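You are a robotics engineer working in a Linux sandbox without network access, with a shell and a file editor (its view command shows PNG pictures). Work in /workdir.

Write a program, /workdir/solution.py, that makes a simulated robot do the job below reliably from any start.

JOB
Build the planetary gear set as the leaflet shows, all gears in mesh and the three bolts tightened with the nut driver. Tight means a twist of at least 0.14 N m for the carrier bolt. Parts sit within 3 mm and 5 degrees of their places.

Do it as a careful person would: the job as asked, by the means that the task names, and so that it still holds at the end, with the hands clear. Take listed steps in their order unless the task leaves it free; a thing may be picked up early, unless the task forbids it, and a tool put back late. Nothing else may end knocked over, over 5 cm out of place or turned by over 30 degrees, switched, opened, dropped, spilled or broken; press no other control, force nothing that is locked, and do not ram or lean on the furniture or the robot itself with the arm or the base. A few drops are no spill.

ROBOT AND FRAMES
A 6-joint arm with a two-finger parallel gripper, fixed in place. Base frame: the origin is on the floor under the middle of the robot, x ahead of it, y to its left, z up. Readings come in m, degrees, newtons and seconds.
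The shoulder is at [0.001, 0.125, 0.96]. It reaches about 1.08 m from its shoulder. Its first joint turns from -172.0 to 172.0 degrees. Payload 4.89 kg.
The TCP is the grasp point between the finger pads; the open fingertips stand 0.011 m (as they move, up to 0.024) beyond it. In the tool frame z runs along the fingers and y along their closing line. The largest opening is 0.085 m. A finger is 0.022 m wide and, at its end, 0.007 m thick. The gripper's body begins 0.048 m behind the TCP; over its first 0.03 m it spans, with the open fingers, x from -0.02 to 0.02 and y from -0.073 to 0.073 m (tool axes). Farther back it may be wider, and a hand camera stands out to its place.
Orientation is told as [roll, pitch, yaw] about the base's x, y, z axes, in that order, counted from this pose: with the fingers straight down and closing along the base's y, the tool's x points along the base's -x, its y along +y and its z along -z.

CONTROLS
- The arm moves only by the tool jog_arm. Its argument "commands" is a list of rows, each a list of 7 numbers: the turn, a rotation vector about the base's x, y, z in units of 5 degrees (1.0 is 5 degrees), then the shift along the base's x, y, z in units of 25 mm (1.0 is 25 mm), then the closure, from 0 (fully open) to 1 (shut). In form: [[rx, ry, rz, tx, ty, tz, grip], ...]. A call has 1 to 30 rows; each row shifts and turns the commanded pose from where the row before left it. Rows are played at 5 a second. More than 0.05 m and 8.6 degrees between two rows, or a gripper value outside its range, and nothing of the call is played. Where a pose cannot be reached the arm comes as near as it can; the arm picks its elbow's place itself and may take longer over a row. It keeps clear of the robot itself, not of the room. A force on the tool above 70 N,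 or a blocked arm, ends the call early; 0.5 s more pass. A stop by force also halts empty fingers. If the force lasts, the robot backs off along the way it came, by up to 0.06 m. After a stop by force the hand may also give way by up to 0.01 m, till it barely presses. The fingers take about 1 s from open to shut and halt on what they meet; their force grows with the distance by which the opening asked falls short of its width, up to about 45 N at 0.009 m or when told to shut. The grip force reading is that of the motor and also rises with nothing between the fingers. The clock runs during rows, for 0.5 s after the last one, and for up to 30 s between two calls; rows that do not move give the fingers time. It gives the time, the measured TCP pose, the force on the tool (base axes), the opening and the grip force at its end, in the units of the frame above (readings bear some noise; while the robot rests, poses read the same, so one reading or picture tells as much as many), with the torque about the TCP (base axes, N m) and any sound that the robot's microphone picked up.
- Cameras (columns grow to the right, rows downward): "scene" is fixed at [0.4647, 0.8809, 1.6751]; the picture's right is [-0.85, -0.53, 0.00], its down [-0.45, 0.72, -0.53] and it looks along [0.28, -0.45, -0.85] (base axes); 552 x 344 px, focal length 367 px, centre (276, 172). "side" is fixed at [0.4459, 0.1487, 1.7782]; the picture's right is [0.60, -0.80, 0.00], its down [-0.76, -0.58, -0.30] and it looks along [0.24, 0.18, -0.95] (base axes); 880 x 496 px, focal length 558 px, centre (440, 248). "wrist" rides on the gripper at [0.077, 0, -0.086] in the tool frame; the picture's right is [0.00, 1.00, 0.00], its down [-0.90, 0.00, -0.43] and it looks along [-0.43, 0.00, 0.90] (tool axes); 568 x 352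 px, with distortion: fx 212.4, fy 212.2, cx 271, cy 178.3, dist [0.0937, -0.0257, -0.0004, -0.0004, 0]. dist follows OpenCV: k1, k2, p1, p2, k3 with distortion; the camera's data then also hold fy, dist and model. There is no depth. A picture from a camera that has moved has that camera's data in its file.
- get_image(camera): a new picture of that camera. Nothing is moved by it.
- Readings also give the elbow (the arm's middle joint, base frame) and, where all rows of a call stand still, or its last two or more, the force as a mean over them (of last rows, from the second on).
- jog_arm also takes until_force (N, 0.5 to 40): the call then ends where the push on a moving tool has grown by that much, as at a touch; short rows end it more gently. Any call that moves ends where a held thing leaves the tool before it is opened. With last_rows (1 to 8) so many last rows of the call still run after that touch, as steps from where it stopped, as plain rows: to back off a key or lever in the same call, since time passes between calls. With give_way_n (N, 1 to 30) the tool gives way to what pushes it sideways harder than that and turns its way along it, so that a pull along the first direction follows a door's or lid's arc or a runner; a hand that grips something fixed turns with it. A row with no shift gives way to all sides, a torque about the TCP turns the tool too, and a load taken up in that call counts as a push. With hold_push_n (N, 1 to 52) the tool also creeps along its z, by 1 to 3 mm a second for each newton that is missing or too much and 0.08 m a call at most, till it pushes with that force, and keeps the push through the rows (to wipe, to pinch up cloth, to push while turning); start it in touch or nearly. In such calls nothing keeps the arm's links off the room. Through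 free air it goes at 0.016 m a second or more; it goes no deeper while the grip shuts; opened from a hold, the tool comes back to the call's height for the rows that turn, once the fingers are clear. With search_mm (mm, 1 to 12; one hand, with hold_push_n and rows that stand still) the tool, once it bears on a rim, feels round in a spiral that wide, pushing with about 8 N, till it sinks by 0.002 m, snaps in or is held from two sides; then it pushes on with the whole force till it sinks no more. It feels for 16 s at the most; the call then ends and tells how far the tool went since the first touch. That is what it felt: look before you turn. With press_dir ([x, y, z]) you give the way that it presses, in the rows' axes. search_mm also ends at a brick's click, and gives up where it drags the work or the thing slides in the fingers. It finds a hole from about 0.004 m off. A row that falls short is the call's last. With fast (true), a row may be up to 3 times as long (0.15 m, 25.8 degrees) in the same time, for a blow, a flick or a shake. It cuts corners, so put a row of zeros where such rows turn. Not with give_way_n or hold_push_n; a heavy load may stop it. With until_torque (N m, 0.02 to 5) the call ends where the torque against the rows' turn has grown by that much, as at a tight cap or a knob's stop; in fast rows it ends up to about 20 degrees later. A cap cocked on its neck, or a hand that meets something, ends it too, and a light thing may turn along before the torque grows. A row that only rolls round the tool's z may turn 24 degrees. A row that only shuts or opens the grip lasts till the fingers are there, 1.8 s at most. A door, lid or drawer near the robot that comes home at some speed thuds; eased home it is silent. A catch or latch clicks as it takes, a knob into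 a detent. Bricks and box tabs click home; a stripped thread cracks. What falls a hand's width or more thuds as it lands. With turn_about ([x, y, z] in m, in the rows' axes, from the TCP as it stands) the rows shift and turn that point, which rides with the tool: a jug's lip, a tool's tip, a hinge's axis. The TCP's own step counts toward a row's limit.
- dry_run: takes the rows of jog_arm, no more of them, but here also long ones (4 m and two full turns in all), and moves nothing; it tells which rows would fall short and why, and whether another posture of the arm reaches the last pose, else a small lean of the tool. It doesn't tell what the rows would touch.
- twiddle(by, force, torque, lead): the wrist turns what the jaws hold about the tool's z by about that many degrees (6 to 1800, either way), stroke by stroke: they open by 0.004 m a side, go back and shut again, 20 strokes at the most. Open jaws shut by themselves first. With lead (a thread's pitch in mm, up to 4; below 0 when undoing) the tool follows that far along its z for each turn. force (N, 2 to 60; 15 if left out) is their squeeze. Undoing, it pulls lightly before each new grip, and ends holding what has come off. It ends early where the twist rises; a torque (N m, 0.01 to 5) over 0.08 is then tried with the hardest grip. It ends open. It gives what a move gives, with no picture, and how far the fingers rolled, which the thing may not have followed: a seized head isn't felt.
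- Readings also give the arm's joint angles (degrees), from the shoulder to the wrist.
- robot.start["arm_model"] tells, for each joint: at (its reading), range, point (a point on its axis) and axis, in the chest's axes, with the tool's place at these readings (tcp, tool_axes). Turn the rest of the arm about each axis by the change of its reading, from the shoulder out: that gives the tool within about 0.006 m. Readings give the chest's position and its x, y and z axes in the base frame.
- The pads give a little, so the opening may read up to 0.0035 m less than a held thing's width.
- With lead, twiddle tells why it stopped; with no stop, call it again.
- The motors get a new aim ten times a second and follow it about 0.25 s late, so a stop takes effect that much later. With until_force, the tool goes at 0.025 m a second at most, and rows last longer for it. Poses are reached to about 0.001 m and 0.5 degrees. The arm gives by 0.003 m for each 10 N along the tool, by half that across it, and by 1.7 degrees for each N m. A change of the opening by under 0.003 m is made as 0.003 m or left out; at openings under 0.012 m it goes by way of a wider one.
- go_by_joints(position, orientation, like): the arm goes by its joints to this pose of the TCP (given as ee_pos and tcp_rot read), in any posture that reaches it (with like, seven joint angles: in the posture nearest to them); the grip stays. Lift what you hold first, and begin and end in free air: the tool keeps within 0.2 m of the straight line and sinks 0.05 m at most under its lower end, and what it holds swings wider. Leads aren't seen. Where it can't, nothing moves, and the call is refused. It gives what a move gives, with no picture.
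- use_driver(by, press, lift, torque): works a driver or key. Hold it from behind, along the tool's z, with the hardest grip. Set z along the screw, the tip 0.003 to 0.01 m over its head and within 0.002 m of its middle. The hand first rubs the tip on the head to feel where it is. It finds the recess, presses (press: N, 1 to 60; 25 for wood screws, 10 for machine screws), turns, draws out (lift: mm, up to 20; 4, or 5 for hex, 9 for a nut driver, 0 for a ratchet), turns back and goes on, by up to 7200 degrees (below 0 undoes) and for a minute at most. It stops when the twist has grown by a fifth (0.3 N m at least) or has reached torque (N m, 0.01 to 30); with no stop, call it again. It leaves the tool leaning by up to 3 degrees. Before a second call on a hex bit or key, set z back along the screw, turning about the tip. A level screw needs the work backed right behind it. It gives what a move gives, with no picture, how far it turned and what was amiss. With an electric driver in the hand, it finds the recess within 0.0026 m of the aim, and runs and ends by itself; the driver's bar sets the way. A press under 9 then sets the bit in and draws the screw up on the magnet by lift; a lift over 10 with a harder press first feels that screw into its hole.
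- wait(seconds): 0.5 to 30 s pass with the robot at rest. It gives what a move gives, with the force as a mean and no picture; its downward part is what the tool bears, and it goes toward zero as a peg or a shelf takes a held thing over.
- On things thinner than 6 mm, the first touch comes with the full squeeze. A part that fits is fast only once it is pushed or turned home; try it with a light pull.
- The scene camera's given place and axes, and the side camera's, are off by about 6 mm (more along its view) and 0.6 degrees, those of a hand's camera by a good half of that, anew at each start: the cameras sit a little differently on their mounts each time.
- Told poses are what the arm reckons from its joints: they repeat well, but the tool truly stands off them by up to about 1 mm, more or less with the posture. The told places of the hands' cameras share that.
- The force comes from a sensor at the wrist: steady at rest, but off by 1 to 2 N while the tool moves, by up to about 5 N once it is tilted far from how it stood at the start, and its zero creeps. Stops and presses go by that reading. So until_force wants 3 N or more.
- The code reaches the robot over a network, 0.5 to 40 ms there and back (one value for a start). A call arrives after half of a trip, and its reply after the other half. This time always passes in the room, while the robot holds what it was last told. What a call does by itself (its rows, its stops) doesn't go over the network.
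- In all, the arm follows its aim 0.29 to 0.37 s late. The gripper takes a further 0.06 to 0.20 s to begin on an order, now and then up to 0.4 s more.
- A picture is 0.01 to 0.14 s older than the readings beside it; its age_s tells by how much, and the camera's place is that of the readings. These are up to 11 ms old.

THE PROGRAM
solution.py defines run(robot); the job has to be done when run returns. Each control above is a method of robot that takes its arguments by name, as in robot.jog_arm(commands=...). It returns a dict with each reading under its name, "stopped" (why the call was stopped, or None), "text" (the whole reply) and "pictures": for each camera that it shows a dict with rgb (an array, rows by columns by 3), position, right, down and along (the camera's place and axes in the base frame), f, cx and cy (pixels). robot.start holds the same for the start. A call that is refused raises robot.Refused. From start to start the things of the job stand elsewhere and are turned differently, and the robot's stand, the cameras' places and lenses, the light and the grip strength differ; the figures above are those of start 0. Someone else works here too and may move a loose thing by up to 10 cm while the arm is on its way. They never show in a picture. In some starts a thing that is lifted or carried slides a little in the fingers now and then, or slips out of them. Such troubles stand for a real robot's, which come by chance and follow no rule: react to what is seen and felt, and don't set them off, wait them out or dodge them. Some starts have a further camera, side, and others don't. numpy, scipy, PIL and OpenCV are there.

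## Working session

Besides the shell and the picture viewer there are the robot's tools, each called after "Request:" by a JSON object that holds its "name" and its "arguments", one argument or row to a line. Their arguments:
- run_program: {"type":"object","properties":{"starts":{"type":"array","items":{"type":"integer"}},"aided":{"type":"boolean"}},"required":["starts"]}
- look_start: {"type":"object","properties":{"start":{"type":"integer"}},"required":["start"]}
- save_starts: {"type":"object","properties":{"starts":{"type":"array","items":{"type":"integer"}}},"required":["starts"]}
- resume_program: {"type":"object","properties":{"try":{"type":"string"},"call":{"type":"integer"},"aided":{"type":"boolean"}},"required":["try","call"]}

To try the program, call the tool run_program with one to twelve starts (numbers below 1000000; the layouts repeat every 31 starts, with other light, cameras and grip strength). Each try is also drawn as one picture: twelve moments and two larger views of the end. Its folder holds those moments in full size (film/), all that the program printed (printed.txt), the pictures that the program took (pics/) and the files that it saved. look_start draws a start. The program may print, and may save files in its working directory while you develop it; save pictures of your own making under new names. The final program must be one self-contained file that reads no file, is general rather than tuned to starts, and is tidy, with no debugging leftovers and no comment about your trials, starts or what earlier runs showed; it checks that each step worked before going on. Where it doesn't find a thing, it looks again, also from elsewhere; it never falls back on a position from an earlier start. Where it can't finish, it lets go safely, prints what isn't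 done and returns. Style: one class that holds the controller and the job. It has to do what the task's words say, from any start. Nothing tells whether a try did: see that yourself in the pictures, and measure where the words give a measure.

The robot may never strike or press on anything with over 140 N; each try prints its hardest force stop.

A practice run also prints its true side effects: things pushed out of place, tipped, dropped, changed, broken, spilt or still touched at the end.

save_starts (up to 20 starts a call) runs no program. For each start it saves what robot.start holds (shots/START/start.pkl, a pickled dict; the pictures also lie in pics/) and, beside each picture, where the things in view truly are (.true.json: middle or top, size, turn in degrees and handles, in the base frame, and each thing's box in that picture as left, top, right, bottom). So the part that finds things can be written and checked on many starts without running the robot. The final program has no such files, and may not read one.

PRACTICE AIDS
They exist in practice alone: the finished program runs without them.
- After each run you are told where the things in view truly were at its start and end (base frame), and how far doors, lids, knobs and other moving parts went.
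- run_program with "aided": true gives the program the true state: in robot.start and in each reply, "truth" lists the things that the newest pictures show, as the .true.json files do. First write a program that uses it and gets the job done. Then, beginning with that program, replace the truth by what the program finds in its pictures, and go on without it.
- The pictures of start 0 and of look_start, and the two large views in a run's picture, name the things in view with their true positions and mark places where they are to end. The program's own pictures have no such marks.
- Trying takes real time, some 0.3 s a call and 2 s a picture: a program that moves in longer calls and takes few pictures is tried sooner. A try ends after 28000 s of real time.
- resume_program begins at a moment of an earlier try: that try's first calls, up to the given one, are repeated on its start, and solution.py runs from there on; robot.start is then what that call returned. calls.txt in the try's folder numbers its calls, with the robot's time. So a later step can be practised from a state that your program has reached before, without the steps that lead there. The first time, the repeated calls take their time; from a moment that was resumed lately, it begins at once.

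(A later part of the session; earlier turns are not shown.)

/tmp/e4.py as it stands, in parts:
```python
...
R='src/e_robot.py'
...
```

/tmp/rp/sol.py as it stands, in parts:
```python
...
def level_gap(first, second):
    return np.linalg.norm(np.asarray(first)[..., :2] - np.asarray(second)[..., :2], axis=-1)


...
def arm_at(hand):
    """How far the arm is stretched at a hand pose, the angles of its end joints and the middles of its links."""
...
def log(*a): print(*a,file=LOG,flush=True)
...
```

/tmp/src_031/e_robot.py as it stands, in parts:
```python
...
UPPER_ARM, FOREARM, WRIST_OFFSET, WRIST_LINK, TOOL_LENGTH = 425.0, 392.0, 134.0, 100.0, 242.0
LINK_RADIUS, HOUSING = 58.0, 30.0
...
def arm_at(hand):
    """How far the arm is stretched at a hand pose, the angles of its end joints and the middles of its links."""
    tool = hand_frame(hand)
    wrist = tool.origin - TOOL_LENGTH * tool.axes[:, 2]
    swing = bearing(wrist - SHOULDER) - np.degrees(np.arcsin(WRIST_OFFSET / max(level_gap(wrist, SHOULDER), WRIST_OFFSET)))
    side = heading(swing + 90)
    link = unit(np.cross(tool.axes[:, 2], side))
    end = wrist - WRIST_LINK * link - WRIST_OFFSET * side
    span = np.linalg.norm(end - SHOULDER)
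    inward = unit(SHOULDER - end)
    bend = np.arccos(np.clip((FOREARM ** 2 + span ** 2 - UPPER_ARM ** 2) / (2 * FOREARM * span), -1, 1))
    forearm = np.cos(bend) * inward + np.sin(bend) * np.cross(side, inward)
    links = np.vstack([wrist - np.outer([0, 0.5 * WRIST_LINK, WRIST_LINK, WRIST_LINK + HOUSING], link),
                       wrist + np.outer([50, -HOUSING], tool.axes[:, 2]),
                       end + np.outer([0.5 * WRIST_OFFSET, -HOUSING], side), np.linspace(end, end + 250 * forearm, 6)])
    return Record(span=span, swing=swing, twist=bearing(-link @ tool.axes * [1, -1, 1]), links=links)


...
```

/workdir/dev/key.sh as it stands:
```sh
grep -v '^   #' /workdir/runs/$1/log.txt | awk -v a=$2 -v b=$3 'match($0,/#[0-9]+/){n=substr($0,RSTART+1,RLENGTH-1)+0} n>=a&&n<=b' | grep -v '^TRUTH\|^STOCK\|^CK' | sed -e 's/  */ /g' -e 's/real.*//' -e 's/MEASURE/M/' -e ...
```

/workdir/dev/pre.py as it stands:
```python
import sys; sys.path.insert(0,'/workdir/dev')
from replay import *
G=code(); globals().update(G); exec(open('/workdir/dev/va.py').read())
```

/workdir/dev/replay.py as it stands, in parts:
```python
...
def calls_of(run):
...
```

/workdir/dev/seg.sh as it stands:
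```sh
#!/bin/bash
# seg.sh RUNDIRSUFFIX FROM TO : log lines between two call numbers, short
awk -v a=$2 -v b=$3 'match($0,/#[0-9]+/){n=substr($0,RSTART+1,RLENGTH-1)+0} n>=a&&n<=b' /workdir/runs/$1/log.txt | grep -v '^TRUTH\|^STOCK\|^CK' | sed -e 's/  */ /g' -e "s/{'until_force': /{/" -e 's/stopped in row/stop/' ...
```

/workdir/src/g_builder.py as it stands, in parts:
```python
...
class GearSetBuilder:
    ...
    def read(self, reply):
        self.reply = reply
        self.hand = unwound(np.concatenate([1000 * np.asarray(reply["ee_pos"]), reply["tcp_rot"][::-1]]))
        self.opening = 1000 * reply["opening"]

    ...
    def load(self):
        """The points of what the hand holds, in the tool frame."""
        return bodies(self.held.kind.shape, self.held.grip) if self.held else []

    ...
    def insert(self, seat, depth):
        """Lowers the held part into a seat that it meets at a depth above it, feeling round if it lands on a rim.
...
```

```bash
cd /workdir; dev/seg.sh 032_start224 378 392 200; grep '^STOCK' runs/032_start224/log.txt | tail -1 | cut -c1-1100; dev/key.sh 032_start124 150 200 170; ls runs/032_start224 runs/032_start224/film | grep -v '^ck'
```

```text
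 #378 23 [806.4 274.3 776.7] [111.6 0.1 0.1] F [-0.8, 0.6, -0.3] M [-0.11, -0.12, -0.01] op 9.9 37.9 
 #379 5 {4} [806.3 274.3 764.4] [111.6 0.1 0. ] F [-1.0, 0.6, 2.8] M [-0.06, -0.06, 0.01] op 9.9 37.9 
 #380 1 [806.3 274.3 764.2] [111.6 0. 0. ] F [-1.5, 0.4, 4.5] M [-0.08, -0.11, 0.0] op 21.1 0.0 
 #381 4 [806. 274.4 798.5] [111.6 0.1 0. ] F [0.0, 0.6, -0.1] M [-0.09, -0.02, -0.02] op 21.6 0.1 
 #382 1 [806. 274.4 798.5] [111.6 0.1 0. ] F [0.2, 0.5, 0.0] M [-0.07, 0.01, -0.01] op 50.4 0.1 
 #383 30 [791.3 261.1 813.2] [-88.4 56.1 0.3] F [-1.9, 0.7, 0.4] M [-0.01, -0.16, -0.25] op 50.4 0.1 
ODD #384 {'the forearm leant on something, up to 13 N': ''}
 #384 4 [803.2 265.2 815.8] [-102.3 60.4 1. ] F [-1.6, 0.7, 0.1] M [0.02, -0.12, -0.23] op 50.4 0.1 
ODD #386 {'the forearm leant on something, up to 14 N': ''}
 #386 9 [809.3 266.1 805.1] [-68.6 60. 0.2] F [-2.6, 1.7, 1.8] M [-0.26, -0.27, -0.23] op 50.4 0.0 
MEASURE #387 bolt 0.58 [799.22 290.26 744.92] moved [-0.78 0.26 0.07] lean 77.6 spin -72.0 TRUE d=[ 277.22 -146.74 -2.08] tilt 90 
PICK #387 bolt raise cost 101.8 [808.38 266.35 761.97 -69.04 60. 0. ] 22
 #388 1 [809.3 266.1 805. ] [-68.6 60. 0.2] F [-2.5, 1.9, 1.7] M [-0.26, -0.26, -0.22] op 22.4 0.0 
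 #389 2 [808.6 265.8 805. ] [-68.6 60. 0.2] F [-2.4, 1.6, 1.3] M [-0.21, -0.23, -0.21] op 22.4 0.0 
 #390 15 {5.0} [807.9 266.4 761.8] [-68.6 60.1 0.2] F [-3.3, 1.9, 1.7] M [-0.19, -0.28, -0.32] op 22.4 0.1 
 #391 1 [807.9 266.3 762. ] [-68.6 60.1 0.2] F [-3.2, 2.1, 2.1] M [-0.19, -0.28, -0.28] op 9.9 37.8 
 #392 3 [808.3 266.5 776.6] [-68.6 60. 0.2] F [-3.0, 2.3, 0.7] M [-0.17, -0.26, -0.27] op 9.9 37.7 
STOCK #46 16 views; wooden block 0.81 [591 591 753] L0; carrier 0.71 [668 349 756] L0; carrier plate 0.70 [794 625 750] L0; ring gear 0.69 [703 113 755] L0; nut driver 0.75 [682 -49 824] L0; driver's stand 0.31 [682 -49 750] L0; thrust bearing 0.91 [562 173 744] L0; sun gear 0.85 [802 469 756] L0; planet gear 0.81 [522  42 748] L0; planet gear 0.77 [487 140 748] L0; planet gear 0.76 [495 268 747] L0; bronze washer 0.81 [614 563 759] L0; bronze washer 0.80 [605 515 758] L0; bronze washer 0.75 [630 658 759] L0; bronze washer 0.73 [622 610 759] L0; needle bearing 0.76 [472 325 748] L0; needle bearing 0.75 [551 314 749] L0; needle bearing 0.70 [476 499 748] L0; bolt 0.43 [796 324 746] L76; bolt 0.39 [548 361 745] L88; bolt 0.34 [522 435 748] L93; bolt 0.26 [650 634 749] L86; needle bearing 0.23 [1105  264  748] L94
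INSERT #150 needle bearing lowerings 1 left -0.3
SITS #153 needle bearing True 0.53 gap 0.6 
CONFIRM #153 needle bearing 5 TRUE d=[ 0.3 -0.37 -0.55] tilt 0 
M #158 needle bearing 0.68 [771.98 722.79 748.45] moved [-0.04 0.02 -0.48] lean 0.0 spin 0.0 TRUE d=[ 0.98 0.79 -0.55] tilt 0 
PICK #158 needle bearing move cost 225.6 [766.84 717.08 767.77 48. -25. 0. ] 30
M #172 needle bearing 0.76 [609.4 619.75 748.45] moved [-0.6 -0.23 -0.02] lean 0.0 spin 0.0 TRUE d=[ 0.4 0.75 -0.55] tilt 0 
PICK #172 needle bearing fit cost 0.0 [609.4 619.75 767.36 48. 0. 0. ] 30
GRIP #181 needle bearing [-0.56 -0.18 27.75] change [-1.2 -0.18 0. ] [0. 0. 0.] score 0.71 TRUE d=[ 1.65 1.2 -0.45] tilt 0 
M #181 carrier 0.71 [803.4 343.72 756.95] moved [-0.07 -0.02 0. ] lean 0.0 spin 9.3 TRUE d=[ 0.4 -0.28 -0.05] tilt 0 dyaw 0.3
INSERT #183 needle bearing lowerings 1 left -0.2
SITS #186 needle bearing True 0.56 gap 0.4 
CONFIRM #186 needle bearing 6 TRUE d=[ 0.74 0.19 -0.55] tilt 0 
M #191 planet gear 0.73 [545.89 59.31 748.45] moved [ 0.27 -0.34 0.34] lean 0.0 spin -7.5 TRUE d=[-0.11 -0.69 -0.55] tilt 0 dyaw 0.5
M #196 planet gear 0.76 [545.69 59.62 748.45] moved [-0.2 0.31 0. ] lean 0.0 spin -7.8 TRUE d=[-0.31 -0.38 -0.55] tilt 0 dyaw 0.2
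PICK #196 planet gear fit cost 0.8 [545.69 59.62 765.44 -31.76 0. 0. ] 53.5
runs/032_start224:
calls.pkl
calls.txt
film
film.png
log.txt
mount.pkl
pics
printed.txt
relief34.png
relief46.png
sheet0.png
sheet1.png
sheet2.png
sheet3.png
sheet4.png
solution.py

runs/032_start224/film:
00_0s.png
01_38s.png
02_106s.png
03_163s.png
04_228s.png
05_319s.png
06_442s.png
07_606s.png
08_839s.png
09_984s.png
10_1155s.png
11_1315s.png
```

```bash
cd /workdir; cat > /tmp/t.py <<'E'
exec(open('/workdir/dev/pre.py').read())
r,calls=calls_of('032_start224')
for n in (383,384,386,390):
    c=calls[n][2]; hand=np.r_[np.array(c['ee_pos'])*1000,c['tcp_rot'][::-1]]; a=arm_at(hand)
    print(n,c['joint angles'],c['elbow'],round(a.span),round(a.swing),round(a.twist)); print(a.links.round().astype(int).tolist())
print(calls[384][2]['text'])
for n in (377,385,387,393,394,398):
    if calls[n][0]=='get_image': print(n,[(t['name'][-9:],[round(1000*x) for x in t['centre']],t['tilt']) for t in calls[n][2]['truth'] if 'carrier' in t['name'] or 'driver' in t['name']])
E
python3 /tmp/t.py; grep 'nut driver' runs/032_start224/log.txt | grep MEASURE | head -2;  grep -l 'leant' runs/*/log.txt
```

```text
383 [-5.8, 51.5, 0.0, 79.7, 121.0, 34.5, 77.4] [0.3921, -0.026, 1.224] 627 -6 77
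[[796, 60, 948], [747, 65, 957], [698, 70, 966], [668, 73, 971], [795, 102, 920], [796, 35, 965], [691, 4, 966], [681, -93, 966], [684, -63, 966], [647, -59, 999], [609, -56, 1032], [572, -52, 1065], [535, -48, 1098], [497, -44, 1131]]
384 [-6.1, 52.8, 0.0, 87.9, 153.3, 30.4, 103.9] [0.3972, -0.029, 1.2172] 588 -6 104
[[754, 61, 935], [706, 66, 924], [657, 71, 913], [628, 74, 907], [764, 103, 911], [748, 35, 950], [650, 4, 913], [640, -92, 913], [643, -62, 913], [612, -59, 952], [580, -56, 991], [549, -52, 1030], [517, -49, 1068], [486, -46, 1107]]
386 [-4.4, 63.6, 0.0, 51.0, 77.7, 38.6, 46.1] [0.44, -0.0219, 1.1489] 737 -4 46
[[885, 71, 926], [845, 74, 956], [805, 77, 986], [781, 79, 1004], [869, 111, 901], [894, 46, 941], [800, 10, 986], [793, -87, 986], [795, -57, 986], [749, -53, 1007], [704, -50, 1028], [659, -46, 1048], [614, -43, 1069], [568, -39, 1090]]
390 [-4.4, 66.7, 0.0, 51.5, 81.4, 38.6, 46.1] [0.45, -0.0231, 1.1279] 736 -4 46
[[884, 71, 882], [844, 74, 912], [804, 77, 942], [780, 79, 961], [868, 111, 858], [893, 47, 897], [799, 10, 942], [791, -87, 942], [794, -57, 942], [750, -53, 966], [706, -50, 990], [662, -46, 1013], [618, -43, 1037], [574, -40, 1061]]
time: 700.0
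ee_pos: [0.8032, 0.2652, 0.8158]
tcp_rot: [1.0, 60.4, -102.3]
contact_force: [-1.6, 0.7, 0.1]
moment: [0.02, -0.12, -0.23]
opening: 0.0504
grasp_force: 0.1
joint angles: [-6.1, 52.8, 0.0, 87.9, 153.3, 30.4, 103.9]
elbow: [0.3972, -0.029, 1.2172]
joints allow a turn about the tool's z of: [70.0, -280.0]
the forearm leant on something, up to 13 N
chest position: [-0.0005, 0.0, 0.9599]
chest axes: [[1.0, 0.0, 0.0003], [0.0, 1.0, 0.0], [-0.0003, 0.0, 1.0]]
385 [('t carrier', [668, 349, 757], 0), ('ier plate', [668, 349, 781], 0), ('rier bolt', [522, 437, 747], 90)]
387 [('t carrier', [668, 349, 757], 0), ('ier plate', [668, 349, 781], 0), ('rier bolt', [522, 437, 747], 90)]
393 [('t carrier', [668, 349, 757], 0), ('ier plate', [668, 349, 781], 0), ('rier bolt', [522, 437, 747], 90)]
MEASURE #498 nut driver 0.64 [682.16 -48.36 824.33] moved [-0.17  0.42  0.28] lean 0.0 spin 0.0 
MEASURE #631 nut driver 0.74 [682.59 -48.31 824.33] moved [ 0.54 -0.01  0.  ] lean 0.0 spin 0.0 
runs/029_start23/log.txt
runs/032_start224/log.txt
```

```bash
cd /workdir; python3 -c "
import cv2,numpy as np
a=cv2.imread('runs/032_start224/pics/000_scene.png'); a=cv2.resize(a,None,fx=1.8,fy=1.8,interpolation=cv2.INTER_CUBIC)
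b=cv2.imread('runs/032_start224/relief46.png'); k=a.shape[0]/b.shape[0]; b=cv2.resize(b,None,fx=k,fy=k)
cv2.imwrite('/tmp/o.png',np.hstack([a,b[:a.shape[0]]]))"; grep -n '^38[3-7]\|call 38[3-7]' runs/032_start224/calls.txt | cut -c1-250; dev/seg.sh 029_start23 1 2000 | grep -A1 leant
```

```text
383:383 698.6 s jog_arm
384:384 700.0 s jog_arm
385:385 700.1 s get_image
386:386 702.7 s jog_arm
387:387 702.7 s get_image
ODD #815 {'the forearm leant on something, up to 27 N': ''}
 #815 15 {5.0} [706.6 479.2 768.9] [-126.1 60.1 0.1] F [-1.4, -0.1, 1.1] M [-0.11, -0.03, -0.13] op 21.5 0.1 
ODD #816 {'the forearm leant on something, up to 27 N': ''}
 #816 4 [706.7 479.3 805.5] [-126.3 59.9 -0.2] F [-1.0, 0.0, 1.1] M [-0.11, -0.01, -0.1] op 21.5 0.1 
--
ODD #858 {'the forearm leant on something, up to 10 N': ''}
 #858 16 {5.0} [706.7 478.8 767.6] [-125.8 59.9 -0.2] F [-1.3, 0.0, 1.4] M [-0.15, -0.01, -0.12] op 22.1 0.0 
ODD #859 {'the forearm leant on something, up to 13 N': ''}
 #859 1 [706.9 478.8 768.2] [-125.6 60. 0. ] F [-1.1, 0.2, 1.9] M [-0.19, 0.02, -0.12] op 9.9 38.8 
ODD #860 {'the forearm leant on something, up to 14 N': ''}
 #860 3 [706.6 478.7 781.7] [-125.8 59.9 -0.2] F [-0.9, -0.5, 1.7] M [-0.17, 0.04, -0.08] op 9.9 38.7 
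```

View /tmp/o.png

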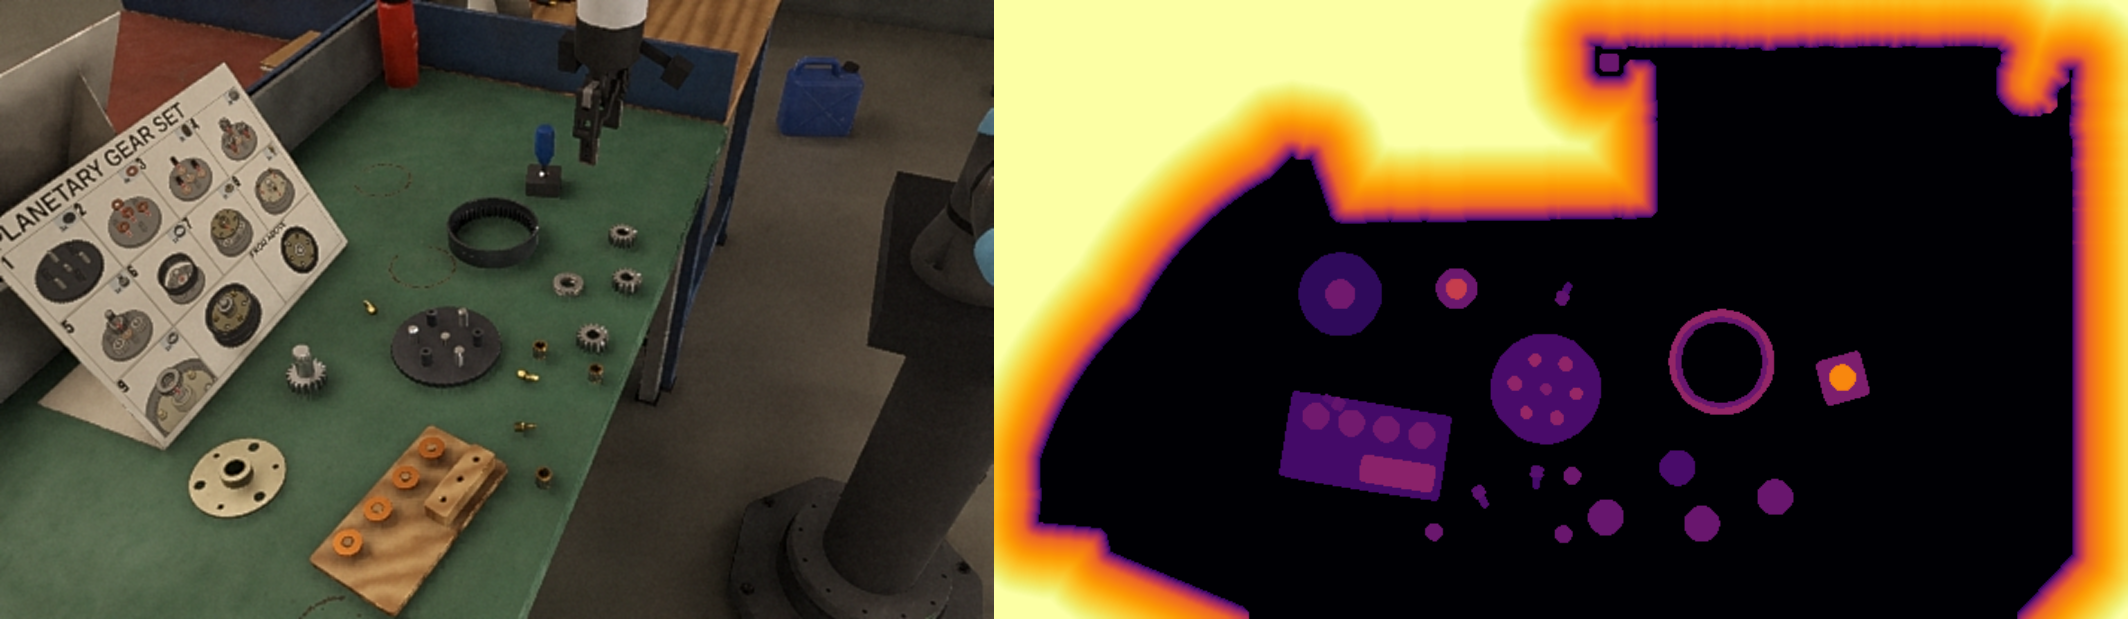

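```bash
cd /workdir; cat > /tmp/t.py <<'E'
exec(open('/workdir/dev/pre.py').read())
import re
r,calls=calls_of('029_start23')
for n in (815,858):
    c=calls[n][2]; hand=np.r_[np.array(c['ee_pos'])*1000,c['tcp_rot'][::-1]]; a=arm_at(hand)
    print(n,c['joint angles'],c['elbow']); print(a.links[:10].round().astype(int).tolist())
# closest approaches without contact: per link point, to the bench and to the driver's top
rows=[]
for d in sorted(glob.glob('/workdir/runs/0[23]*_start*')):
    if not os.path.exists(d+'/calls.pkl'): continue
    try: calls=pickle.load(open(d+'/calls.pkl','rb')); L=open(d+'/log.txt').read()
    except Exception: continue
    m=re.findall(r'nut driver 0\.\d+ \[\s*(-?\d+)\s+(-?\d+)\s+(8\d+)\]',L)
    if not m: continue
    drv=np.array([*map(float,m[min(1,len(m)-1)][:2]),850]); best=[(1e9,),(1e9,),(1e9,)]
    for n,(name,k,c) in enumerate(calls):
        if name!='jog_arm' or abs(c['tcp_rot'][1])<20: continue
        hand=np.r_[np.array(c['ee_pos'])*1000,c['tcp_rot'][::-1]]; P=arm_at(hand).links
        g=np.hypot(np.maximum(level_gap(P,drv)-13,0),np.maximum(P[:,2]-850,0))
        t='leant' in c['text']
        best=[min(best[0],(round(g.min()),int(g.argmin()),n,t)),min(best[1],(round(P[8,2]-740),n,t)),min(best[2],(round(P[3,2]-740),n,t))]
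    rows.append((os.path.basename(d),best))
for i in range(3): print(sorted([(b[i],d) for d,b in rows])[:6])
E
python3 /tmp/t.py
```

```text
Traceback (most recent call last):
  File "/tmp/t.py", line 3, in <module>
    r,calls=calls_of('029_start23')
            ~~~~~~~~^^^^^^^^^^^^^^^
  File "/workdir/dev/replay.py", line 14, in calls_of
    if 'wrist' in r['pictures']: stem=files[i][:-len('wrist.png')]; i+=1
                                      ~~~~~^^^
IndexError: list index out of range
```

View /workdir/runs/032_start224/film.png

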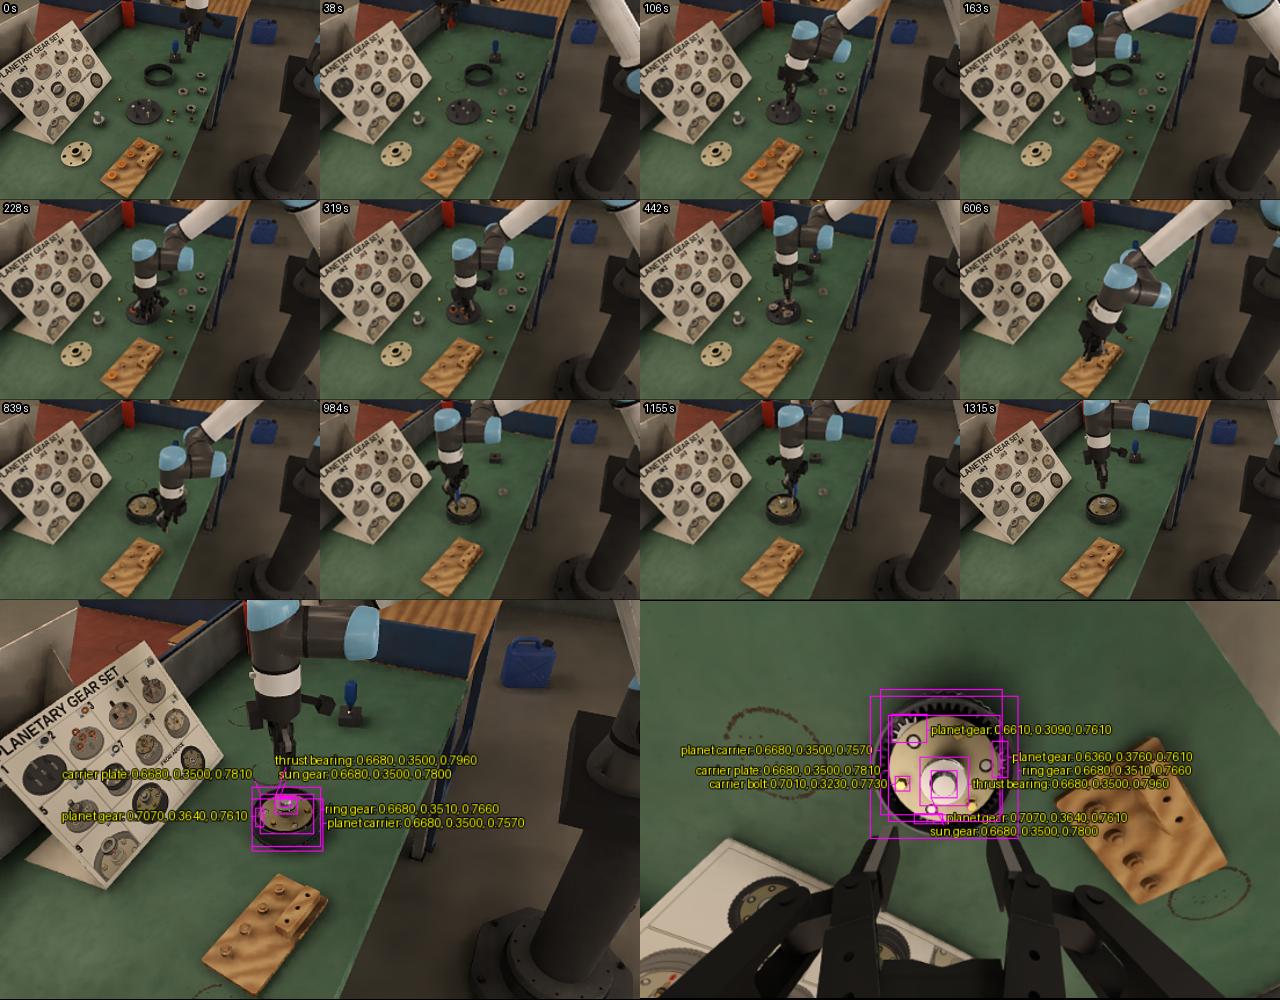

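```bash
cd /workdir; sed -i "s#^r,calls=calls_of('029_start23')#calls=pickle.load(open('/workdir/runs/029_start23/calls.pkl','rb'))#" /tmp/t.py; python3 /tmp/t.py
```

```text
815 [17.9, 61.3, 0.0, 94.2, 210.1, 59.4, 160.1] [0.413, 0.121, 1.164]
[[583, 310, 890], [555, 301, 849], [528, 292, 808], [511, 287, 784], [608, 345, 865], [567, 289, 904], [548, 228, 808], [578, 136, 808], [569, 165, 808], [549, 158, 853]]
858 [17.7, 61.3, 0.0, 94.2, 209.6, 58.9, 159.6] [0.4131, 0.1199, 1.1639]
[[585, 308, 889], [557, 300, 848], [529, 291, 808], [512, 285, 784], [610, 344, 864], [570, 287, 904], [550, 227, 808], [579, 134, 808], [570, 163, 808], [550, 157, 853]]
[((64, 6, 447, False), '025_start7'), ((67, 1, 433, False), '029_start25'), ((67, 6, 617, False), '030_start4'), ((69, 8, 384, True), '032_start224'), ((73, 0, 456, False), '031_start125'), ((85, 4, 682, False), '025_start2')]
[((61, 443, False), '026_start2'), ((62, 454, False), '029_start17'), ((68, 150, False), '026_start10'), ((68, 815, True), '029_start23'), ((74, 456, False), '025_start7'), ((75, 354, False), '027_start9')]
[((36, 443, False), '026_start2'), ((37, 455, False), '029_start17'), ((44, 815, True), '029_start23'), ((45, 150, False), '026_start10'), ((53, 354, False), '027_start9'), ((54, 456, False), '025_start7')]
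```

```bash
cd /workdir; cat > /tmp/e.py <<'E'
import sys; sys.path.insert(0,'dev'); from ed import *
sub('src/e_robot.py','''                       end + np.outer([0.5 * WRIST_OFFSET, -HOUSING], side), np.linspace(end, end + 250 * forearm, 6)])''','''                       end + np.outer([0.5 * WRIST_OFFSET, -HOUSING], side),
                       end + np.outer([-HOUSING, *range(0, 251, 50)], forearm)])''')
E
python3 /tmp/e.py; f(){ dev/key.sh $1 $2 $3 120 | sed 's/nut driver //; s/STROKE/S/; s/GRIP/G/; s/ False level//; s/change.*score//' | sed -E 's/^(S #[0-9]+ (True level )?[-0-9.]+).*/\1/' | tr '\n' ';' | cut -c1-2600; echo; echo; }; f 032_start124 560 900; f 032_start226 470 600
```

```text
S #566 7.2;G #567 [-2.15 0. 93.24]  0.37 ;S #583 6.5;G #584 [-2.89 0. 93.37]  0.00 ;S #600 6.9;G #601 [-2.98 0. 93.66]  0.03 ;S #617 6.1;G #618 [-3.26 0. 93.15]  -0.08 ;S #634 6.7;G #635 [-2.8 0. 93.28]  0.01 ;S #651 6.8;G #652 [-2.86 0. 93.36]  0.10 ;TROUBLE #652 ('the has shifted in the fingers') in ['tighten'];G #656 [-2.48 0. 93.21]  0.23 ;G #660 [-2.99 0. 92.78]  0.30 ;M #660 driver's stand 0.62 [770.09 -12.82 752.95] moved [0.42 0.08 2.41] lean 0.0 spin 80.5 ;INSERT #662 lowerings 1 left -0.1;M #665 0.70 [768.65 -12.9 824.45] moved [-1.45 -0.08 0. ] lean 0.0 spin 0.0 ;M #700 0.63 [768.54 -12.91 824.45] moved [ 0.06 -0.16 0.25] lean 0.0 spin 0.0 ;PICK #700 fit cost 0.0 [768.54 -12.91 830.69 0. 0. 0. ] 42;G #709 [-0.7 0. 90.81]  0.44 ;M #709 carrier 0.59 [804.14 344.68 756.95] moved [0.01 0.09 0.2 ] lean 0.0 spin 10.2 TRUE d=[ 1.14 0.68 -0.05] tilt 0 dy;S #725 6.9;G #726 [-1.46 0. 91.08]  0.04 ;S #742 7.0;G #743 [-1.14 0. 91.27]  0.20 ;S #759 6.1;G #760 [-1.65 0. 91.16]  -0.01 ;S #776 6.9;G #777 [-2.07 0. 90.95]  0.01 ;S #793 6.8;G #794 [-2.05 0. 90.87]  -0.02 ;S #810 7.1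;G #811 [-2.89 0. 91.01]  0.07 ;TROUBLE #811 ('the has shifted in the fingers') in ['tighten'];G #815 [-3.36 0. 91.2 ]  0.04 ;G #819 [-2.77 0. 91.02]  0.34 ;M #819 driver's stand 0.64 [768.9 -12.64 752.95] moved [0.06 0.2 1.77] lean 0.0 spin 79.8 ;G #824 [-3.06 0. 90.87]  0.30 ;INSERT #827 lowerings 2 left -0.1;M #830 0.73 [768.56 -12.47 824.45] moved [-0.34 0.16 0. ] lean 0.0 spin 0.0 ;M #865 0.65 [768.38 -12.52 824.45] moved [0.09 0.06 0.02] lean 0.0 spin 0.0 ;PICK #865 fit cost 0.0 [768.38 -12.52 830.69 -0. 0. 0. ] 42;G #874 [-0.49 0. 92.14]  0.29 ;M #874 carrier 0.57 [804.18 344.59 756.95] moved [ 0.05 -0.09 0.17] lean 0.0 spin 7.5 TRUE d=[ 0.18 0.59 -0.05] tilt 0 d;S #883 True level 0.3;G #888 [ 0.32 0. 91.51]  0.28 ;M #888 carrier 0.60 [804.13 344.76 756.95] moved [-0.05 0.17 0. ] lean 0.0 spin 10.3 TRUE d=[ 0.13 0.76 -0.05] tilt 0 dy;S #891 12.9;G #892 [ 0.26 0. 91.2 ]  0.16 ;S #895 12.4;G #896 [ 7.83 0. 91.41]  0.17 ;S #899 9.8;G #900 [-0.11 0. 91.25]  0.15 ;


M #483 bolt 0.60 [577.66 408.7 744.29] moved [-2.34 -1.3 -0.39] lean 80.4 spin 134.7 TRUE d=[-136.34 13.7 -33.71] tilt 0;PICK #483 bolt raise cost 101.9 [560.29 427.6 761.02 132.57 60. 0. ] 22;G #489 bolt [ 4.94 -0.38 41.37]  0.71 TRUE d=[-136.88 13.73 -17.63] ti;G #493 bolt [ 4.94 -0.38 41.37]  0.56 TRUE d=[-89. 162.71 23.67] tilt 0 ;M #493 wooden block 0.81 [653.12 576.62 752.97] moved [-0.27 -0.53 0. ] lean 0.0 spin -86.6 ;INSERT #495 bolt lowerings 1 left -1.3;M #502 bolt 0.50 [625.28 556.51 763.97] moved [ 0.05 -0.44 0. ] lean 0.0 spin 43.4 TRUE d=[-88.72 161.51 -14.03] tilt 0 ;PICK #502 bolt fit cost 0.0 [625.28 556.51 794. 43.37 0. 0. ] 22;G #511 bolt [ 0.14 -0.04 43.23]  0.30 TRUE d=[ 19.3 -67.87 34.17] tilt 0 ;M #511 carrier 0.60 [703.21 355.76 755.97] moved [ 0.04 -0.36 0. ] lean 0.0 spin 16.3 TRUE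 d=[-0.79 1.76 -1.03] tilt 0 d;INSERT #514 bolt lowerings 2 left -0.2;SITS #517 bolt True 0.50 gap 1.6 ;CONFIRM #517 bolt 15 TRUE d=[ 19.64 -68.34 -1.03] tilt 0 ;M #522 0.68 [876.8 2.28 823.47] moved [ 0.01 0.7 -0.46] lean 0.0 spin 0.0 ;PICK #522 fit cost 0.0 [876.8 2.28 829.7 0. 0. 0. ] 42;G #531 [ -2.77 0. 105.98]  0.29 ;M #531 carrier 0.49 [703.64 355.51 755.97] moved [ 0.47 -0.06 0. ] lean 0.0 spin 16.4 TRUE d=[-0.36 1.51 -1.03] tilt 0 d;TROUBLE #531 ('the has shifted in the fingers') in ['tighten'];G #535 [ -3.3 0. 106.47]  0.28 ;G #539 [ -2.9 0. 106.34]  0.34 ;M #539 driver's stand 0.70 [874.88 11.06 751.97] moved [-0.81 9.46 0.2 ] lean 0.0 spin 82.5 ;G #544 [ -2.45 0. 106.22]  0.29 ;INSERT #548 lowerings 2 left -0.5;M #551 0.72 [875.11 10.71 823.47] moved [ 0.23 -0.35 0. ] lean 0.0 spin 0.0 ;M #584 0.71 [875.1 10.51 823.47] moved [0.02 0.43 0.17] lean 0.0 spin 0.0 ;PICK #584 fit cost 0.0 [875.1 10.51 829.7 0. 0. 0. ] 42;G #593 [-1.13 0. 92.52]  0.31 ;M #593 carrier 0.52 [702.96 355.73 755.97] moved [-1.12 0.16 0.15] lean 0.0 spin 16.5 TRUE d=[-1.04 1.73 -1.03] tilt 0 d;S #596 10.3;G #597 [-2.03 0. 92.13]  0.12 ;S #600 11.5;
```

```bash
cd /workdir; f(){ dev/key.sh $1 $2 $3 120 | sed 's/nut driver //; s/STROKE/S/; s/GRIP/G/; s/ False level//; s/change.*score//' | sed -E 's/^(S #[0-9]+ (True level )?[-0-9.]+).*/\1/' | tr '\n' ';' | cut -c1-2600; echo; }; f 032_start124 520 566; s(){ dev/seg.sh $1 $2 $3 250 | sed "s/{'hold_push_n': 12.0, 'until_torque': 0.1}/HP/; s/op [0-9. ]*//" | grep -v GRIP; }; s 032_start124 565 583; s 032_start124 586 589; s 032_start124 603 605;  s 032_start124 711 714; s 032_start124 875 884
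```

```text
S #521 True level -0.1;G #526 [-1.15 0. 91.43]  0.34 ;M #526 carrier 0.61 [803.67 344.12 756.95] moved [ 0.32 -0.31 0. ] lean 0.0 spin 10.6 TRUE d=[ 0.67 0.12 -0.05] tilt 0 d;S #529 10.7;G #530 [-1.81 0. 91.4 ]  -0.00 ;S #533 12.5;G #534 [-1.79 0. 93.4 ]  0.16 ;S #537 9.2;G #538 [-2.34 0. 93.03]  0.05 ;S #541 8.6;G #542 [-2.24 0. 92.85]  0.09 ;S #545 8.7;G #546 [-2.09 0. 93.38]  0.06 ;S #549 0.1;G #550 [-2.08 0. 93.07]  0.01 ;S #566 7.2;

 #565 3 [762.1 337.2 871.9] [-5.3 0. 0.2] F [-0.5, -0.4, -0.8] M [0.06, -0.06, -0.01] 
 #566 3 [762.1 337.2 871.7] [-8.6 0. 0.2] F [-0.1, 0.1, -0.9] M [-0.01, -0.02, 0.0] 
STROKE #566 False level 7.2 [762.39 336.38 864.52] real 2261s
 #568 2 [762.8 336.1 881.5] [-8.6 0. 0.2] F [-0.7, 0.2, -1.0] M [-0.02, -0.1, -0.02] 
 #569 17 [762.9 336.4 881. ] [177.6 -0.1 0. ] F [-0.4, 0.2, -0.7] M [-0.02, -0.05, 0.0] 
 #570 30 HP [762.6 336.9 871.6] [143.8 -0.3 -0.2] F [0.1, 0.2, 0.9] M [0.04, -0.03, -0.01] stop 6: the torque grew by the amount asked 
 #571 3 {6} [762.6 336.9 871.6] [143.8 -0.3 -0.2] F [-0.3, 0.0, 0.4] M [0.01, -0.09, 0.0] stop 3: FORCE 
 #572 3 [762.5 336.9 871.6] [140.8 -0.3 -0.2] F [0.0, 0.3, 0.4] M [-0.04, 0.0, 0.0] 
 #573 3 [762.5 336.8 871.6] [137.9 -0.3 -0.2] F [-0.5, 0.3, -0.1] M [-0.02, -0.07, 0.01] 
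 #574 3 [762.5 336.8 871.6] [134.7 -0.3 -0.1] F [-0.3, -0.1, 0.2] M [0.02, -0.03, 0.0] 
 #575 3 [762.5 336.8 871.6] [131.9 -0.3 -0.1] F [-0.2, 0.0, 0.0] M [0.0, -0.02, 0.0] 
 #576 3 [762.5 336.8 871.5] [129. -0.3 -0.1] F [-0.1, 0.3, 0.1] M [-0.04, -0.01, 0.0] 
 #577 3 [762.6 336.9 871.5] [125.9 -0.3 0. ] F [-0.2, -0.3, 0.3] M [-0.04, 0.07, 0.0] 
 #578 3 [762.6 336.8 871.4] [123. -0.4 0. ] F [-0.7, -0.5, 0.0] M [0.07, -0.05, 0.0] 
 #579 3 [762.6 336.8 871.3] [119.8 -0.4 0. ] F [-0.2, 0.1, 0.4] M [-0.01, 0.0, 0.0] 
 #580 3 [762.6 336.8 871.1] [116.9 -0.4 0.1] F [-0.3, -0.3, 0.0] M [0.03, -0.02, 0.0] 
 #581 3 [762.6 336.8 871.9] [113.6 -0.4 0.1] F [-0.6, 0.4, -0.8] M [-0.05, -0.07, -0.01] 
 #582 3 [762.6 336.8 871.6] [110.7 -0.4 0.1] F [-0.5, -0.1, -0.6] M [0.01, -0.07, 0.0] 
 #583 3 [762.6 336.8 871.2] [107.9 -0.4 0.1] F [-0.7, 0.1, -0.6] M [0.0, -0.09, 0.0] 
STROKE #583 False level 6.5 [762.39 336.38 864.69] real 2357s
 #586 17 [763. 336.6 881.5] [177.6 0.1 0.1] F [-0.3, 0.3, -0.9] M [-0.03, -0.05, 0.0] 
 #587 30 HP [762.6 336.8 871.6] [142.7 -0.1 -0.1] F [-0.1, 0.1, 0.6] M [-0.01, -0.05, -0.01] stop 6: the torque grew by the amount asked 
 #588 3 {6} [762.6 336.8 871.6] [142.7 -0.1 -0.1] F [-0.3, 0.4, 0.3] M [-0.04, -0.08, -0.01] stop 3: FORCE 
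 #589 3 [762.5 336.8 871.6] [139.8 -0.1 -0.1] F [-0.2, 0.0, 0.3] M [0.03, -0.02, -0.01] 
 #603 17 [762.7 337.1 882.1] [177.8 0.1 0. ] F [-0.2, -0.1, -0.9] M [0.02, -0.03, -0.02] 
 #604 30 HP [762.7 337. 871.6] [146. -0.1 -0.1] F [-0.5, 0.2, 1.1] M [-0.01, -0.08, -0.01] stop 5: the torque grew by the amount asked 
 #605 3 {6} [762.7 337. 871.6] [146.1 -0.1 -0.1] F [-0.1, 0.4, 0.3] M [-0.02, -0.04, -0.01] stop 3: FORCE 
 #711 17 [762.5 337.5 878.6] [177.7 0. 0. ] F [-0.1, 0.0, -1.2] M [0.0, 0.0, 0.0] 
 #712 30 HP [762.5 337.4 869.6] [143.6 -0.1 0. ] F [-0.4, 0.3, 0.6] M [-0.05, 0.01, 0.0] stop 5: the torque grew by the amount asked 
 #713 3 {6} [762.5 337.4 869.6] [143.7 -0.1 0. ] F [-0.2, 0.6, 0.0] M [-0.04, -0.03, 0.0] stop 3: FORCE 
 #714 3 [762.5 337.4 869.6] [141.1 -0.1 0. ] F [-0.2, 0.2, 0.1] M [-0.02, -0.03, 0.0] 
 #875 2 [762.4 339.5 880.6] [37.7 -0.3 0. ] F [-0.1, 0.2, -0.9] M [-0.03, 0.01, 0.02] 
 #876 17 [762.8 339.6 880.2] [177.8 -0.2 -0.2] F [-0.2, 0.3, -0.7] M [-0.04, -0.01, 0.01] 
 #877 30 HP [762.4 338.4 866. ] [97.3 0.1 0. ] F [-0.4, -0.4, -0.9] M [-0.01, 0.01, 0.01] stop 10: the torque grew by the amount asked 
 #878 3 {6} [762.2 338.3 863.9] [97.3 0.1 0. ] F [-0.2, 0.4, -0.2] M [-0.02, 0.03, 0.02] stop 3: FORCE 
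 #879 3 [762.1 338.4 863.9] [94.2 0.1 0. ] F [0.1, 0.3, 0.1] M [0.0, 0.09, 0.01] 
 #880 3 [762.1 338.4 863.9] [91.4 0.1 0. ] F [0.0, 0.1, -0.3] M [0.02, 0.06, 0.03] 
 #881 3 [762.2 338.3 863.9] [88.6 0.1 0. ] F [0.2, 0.4, 0.3] M [-0.06, -0.03, 0.01] 
 #882 3 [762.2 337.7 864. ] [85.8 -0.1 -0.1] F [-0.8, -2.1, -0.2] M [0.07, -0.01, 0.3] 
 #883 2 [762.8 338.5 863.9] [88.2 0.3 0.1] F [-0.2, -0.4, -0.1] M [-0.09, 0.01, 0.02] 
STROKE #883 True level 0.3 [762.54 339.09 863.6 ] real 3758s
 #884 3 [762.4 338.6 888.4] [88.2 0.2 0.2] F [-0.1, 0.7, -1.0] M [-0.08, 0.01, -0.01] 
```

```bash
cd /workdir; cat > dev/spin.py <<'E'
import glob,re,sys,numpy as np
A=[]
for d in sorted(sum([glob.glob('/workdir/runs/%s_*'%a) for a in sys.argv[1:]],[])):
    L=open(d+'/log.txt').read().split('\n'); last=None; R={}; strokes=0
    for l in L:
        if l.startswith('GRIP'): last=re.match(r'GRIP #\d+ (.*?) \[',l).group(1)
        m=re.match(r'MEASURE #\d+ carrier (0\.\d+) \[(.*?)\].*spin (\S+)',l)
        if m: R.setdefault(last,[]).append((float(m.group(3)),float(m.group(1))))
        strokes+=l.startswith('STROKE')
    if 'nut driver' not in R: continue
    ref=R['carrier plate'][-1][0]
    print(d[-12:],'bolt',[round(x-ref,1) for x,_ in R['bolt']],'driver',[round(x-ref,1) for x,_ in R['nut driver']],'thrust',[round(x-ref,1) for x,_ in R.get('thrust bearing',[])],strokes)
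E
python3 dev/spin.py 029 030 031 032; sed -n '/^def poses_near/,/^def find_/p' src/d_survey.py | head -90
```

```text
/029_start13 bolt [-0.5, -0.2, 0.2] driver [1.1, 0.1, -1.0] thrust [0.1] 22
/029_start17 bolt [0.3, 0.0, -0.4] driver [-1.0, 1.0, 1.5, -0.8] thrust [0.1] 22
/029_start20 bolt [0.4, 0.6, 0.7] driver [1.8, 0.3, 1.8] thrust [0.3] 21
/029_start22 bolt [0.1, 0.8, -0.5] driver [0.1, -0.3, 1.3, -0.5] thrust [0.4] 21
/029_start23 bolt [-0.4, 0.3, -0.5] driver [1.5, -1.0, -1.1] thrust [-0.7] 23
/029_start24 bolt [0.3, 0.5, -0.1] driver [-0.9, -1.7, -0.6] thrust [-0.2] 21
/029_start25 bolt [0.1, 0.4, 0.2] driver [-0.1, 0.3, -0.4] thrust [-0.2] 21
s/029_start6 bolt [-0.1, 0.0, 0.0] driver [-1.0, -0.8, 1.3, 1.0, 0.1] thrust [-0.5] 21
030_start142 bolt [0.2, 0.1, 0.3] driver [-0.2, -0.4, 1.2, -0.3] thrust [-0.2] 21
030_start151 bolt [0.2, 0.2, 0.3] driver [0.1, 1.0, 0.2, -0.1] thrust [0.4] 21
/030_start19 bolt [-0.1, 0.2, -0.3] driver [-0.4, 0.1, -0.9, -0.6, -1.9] thrust [-1.5] 24
/030_start28 bolt [-0.1, -0.9, -0.2] driver [0.4, 0.3, -0.6, -0.2, -0.8] thrust [0.5] 25
s/030_start4 bolt [-0.4, -0.4, 0.6] driver [-1.9, 0.3, -0.7] thrust [-0.5] 21
031_start125 bolt [0.3, 0.3, 0.8] driver [0.2, 0.4, 0.1] thrust [0.6] 22
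031_start129 bolt [-0.3, -0.1, -0.6] driver [-0.7, 0.5, -0.3] thrust [-0.4] 24
/031_start14 bolt [0.0, 0.0, -0.1] driver [0.8, 1.6, 0.3, -1.1] thrust [-0.7] 23
031_start150 bolt [-0.2, 0.3, 0.0] driver [0.0, -1.0, -1.0] thrust [-0.5] 24
031_start153 bolt [-0.2, 0.0, -0.5] driver [-1.3, -0.2, -0.6] thrust [-0.4] 24
031_start154 bolt [0.9, 0.4, 0.9] driver [0.7, 2.2, -0.3] thrust [1.0] 21
/031_start21 bolt [0.0, 0.8, -0.2] driver [-0.3, -1.6, -1.0] thrust [0.2] 21
032_start124 bolt [-0.1, 0.3, -1.0] driver [0.5, 1.0, 0.6, -2.1, 0.7] thrust [0.2] 33
032_start219 bolt [0.4, 0.7, 1.0] driver [1.7, 0.7, 0.7] thrust [1.3] 22
032_start220 bolt [0.2, 0.4, 0.4] driver [2.0, -1.1, 1.0] thrust [0.6] 22
032_start224 bolt [-0.7, -1.5, -1.2] driver [-1.2, -2.3, -2.2] thrust [-2.2] 22
032_start225 bolt [-0.3, -0.4, -0.2] driver [-0.8, 1.1, 1.4] thrust [0.9] 24
032_start226 bolt [0.6, 0.9, 1.1] driver [1.2, 1.3, 0.8, -1.1] thrust [1.4] 23
032_start227 bolt [-0.4, -0.1, -0.1] driver [1.4, -1.8, -1.4] thrust [-1.2] 22
032_start228 bolt [0.3, 0.5, -0.6] driver [-0.6, 1.0, 0.0] thrust [0.4] 21
def poses_near(thing):
    """Guesses of a thing's pose, turned a little either way; a lying driver may also point the other way."""
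    turns = (0, 3, -3) if thing.kind.period else (0,)
    if thing.shape is DRIVER.shape:
        turns = (*range(-8, 9, 2), *range(172, 189, 2))
    return [nudged(thing.pose, np.array([0, 0, 0, 0, 0, turn]), middle_of(thing)) for turn in turns]


def settled(views, thing, floor):
    """A thing that is fitted anew as resting on a floor, unless it lies on its side and is seen to be propped up."""
    views, lying = suited(views, thing.kind), 45 < lean_of(thing.pose) < 135
    pose, errors = thing.pose, np.array(thing.kind.leans) - lean_of(thing.pose)
    if lying and (thing.kind is not BOLT or errors.min() > 0) and np.abs(errors).min() < 10:
        turn = min(errors, key=abs) * unit(np.cross(UP, pose.axes[:, 2]))
        pose = nudged(pose, np.concatenate([ORIGIN, turn]), middle_of(thing))
    points = np.vstack(bodies(thing.kind.shape, pose))
    foot = points[points[:, 2].argmin()] if lean_of(pose) > 45 else pose.origin
    ray = foot - views[-1].eye
    shift = ray * (floor - foot[2]) / ray[2]
    lean = 3 * (lying and thing.kind is BOLT)
    slack = (2, 2, 0, lean, lean, 2 * bool(thing.kind.period or lying))
    pose = refine(views, thing.shape, frame(pose.origin + shift, pose.axes), slack, foot + shift)
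    score = score_of(views, thing.shape, pose)
    propped = lying and foot[2] > floor + 5 and score < thing.score - 0.12
    return thing if propped else changed(thing, pose=pose, score=score)


def floor_at(spot, bench, things):
    """The height of the level surface on which a small thing at this spot rests."""
    for thing in things:
        local = relative(thing.pose, frame(spot)).origin
        if thing.kind is BLOCK and level_gap(RACK_HOLES, local).min() < 7:
            return bench + RACK_TOP - SHANK_LENGTH
        if thing.kind is BLOCK and abs(local[0]) < 105 and abs(local[1]) < 55:
            return bench + (PEG_TOP if level_gap(PEGS, local).min() < 11 else BLOCK_TOP)
        if thing.kind is CARRIER and level_gap(local, ORIGIN) < CARRIER.radius:
            return bench + CARRIER_FLOOR
    return bench


def find_block(views, chart, wood, bench):
```

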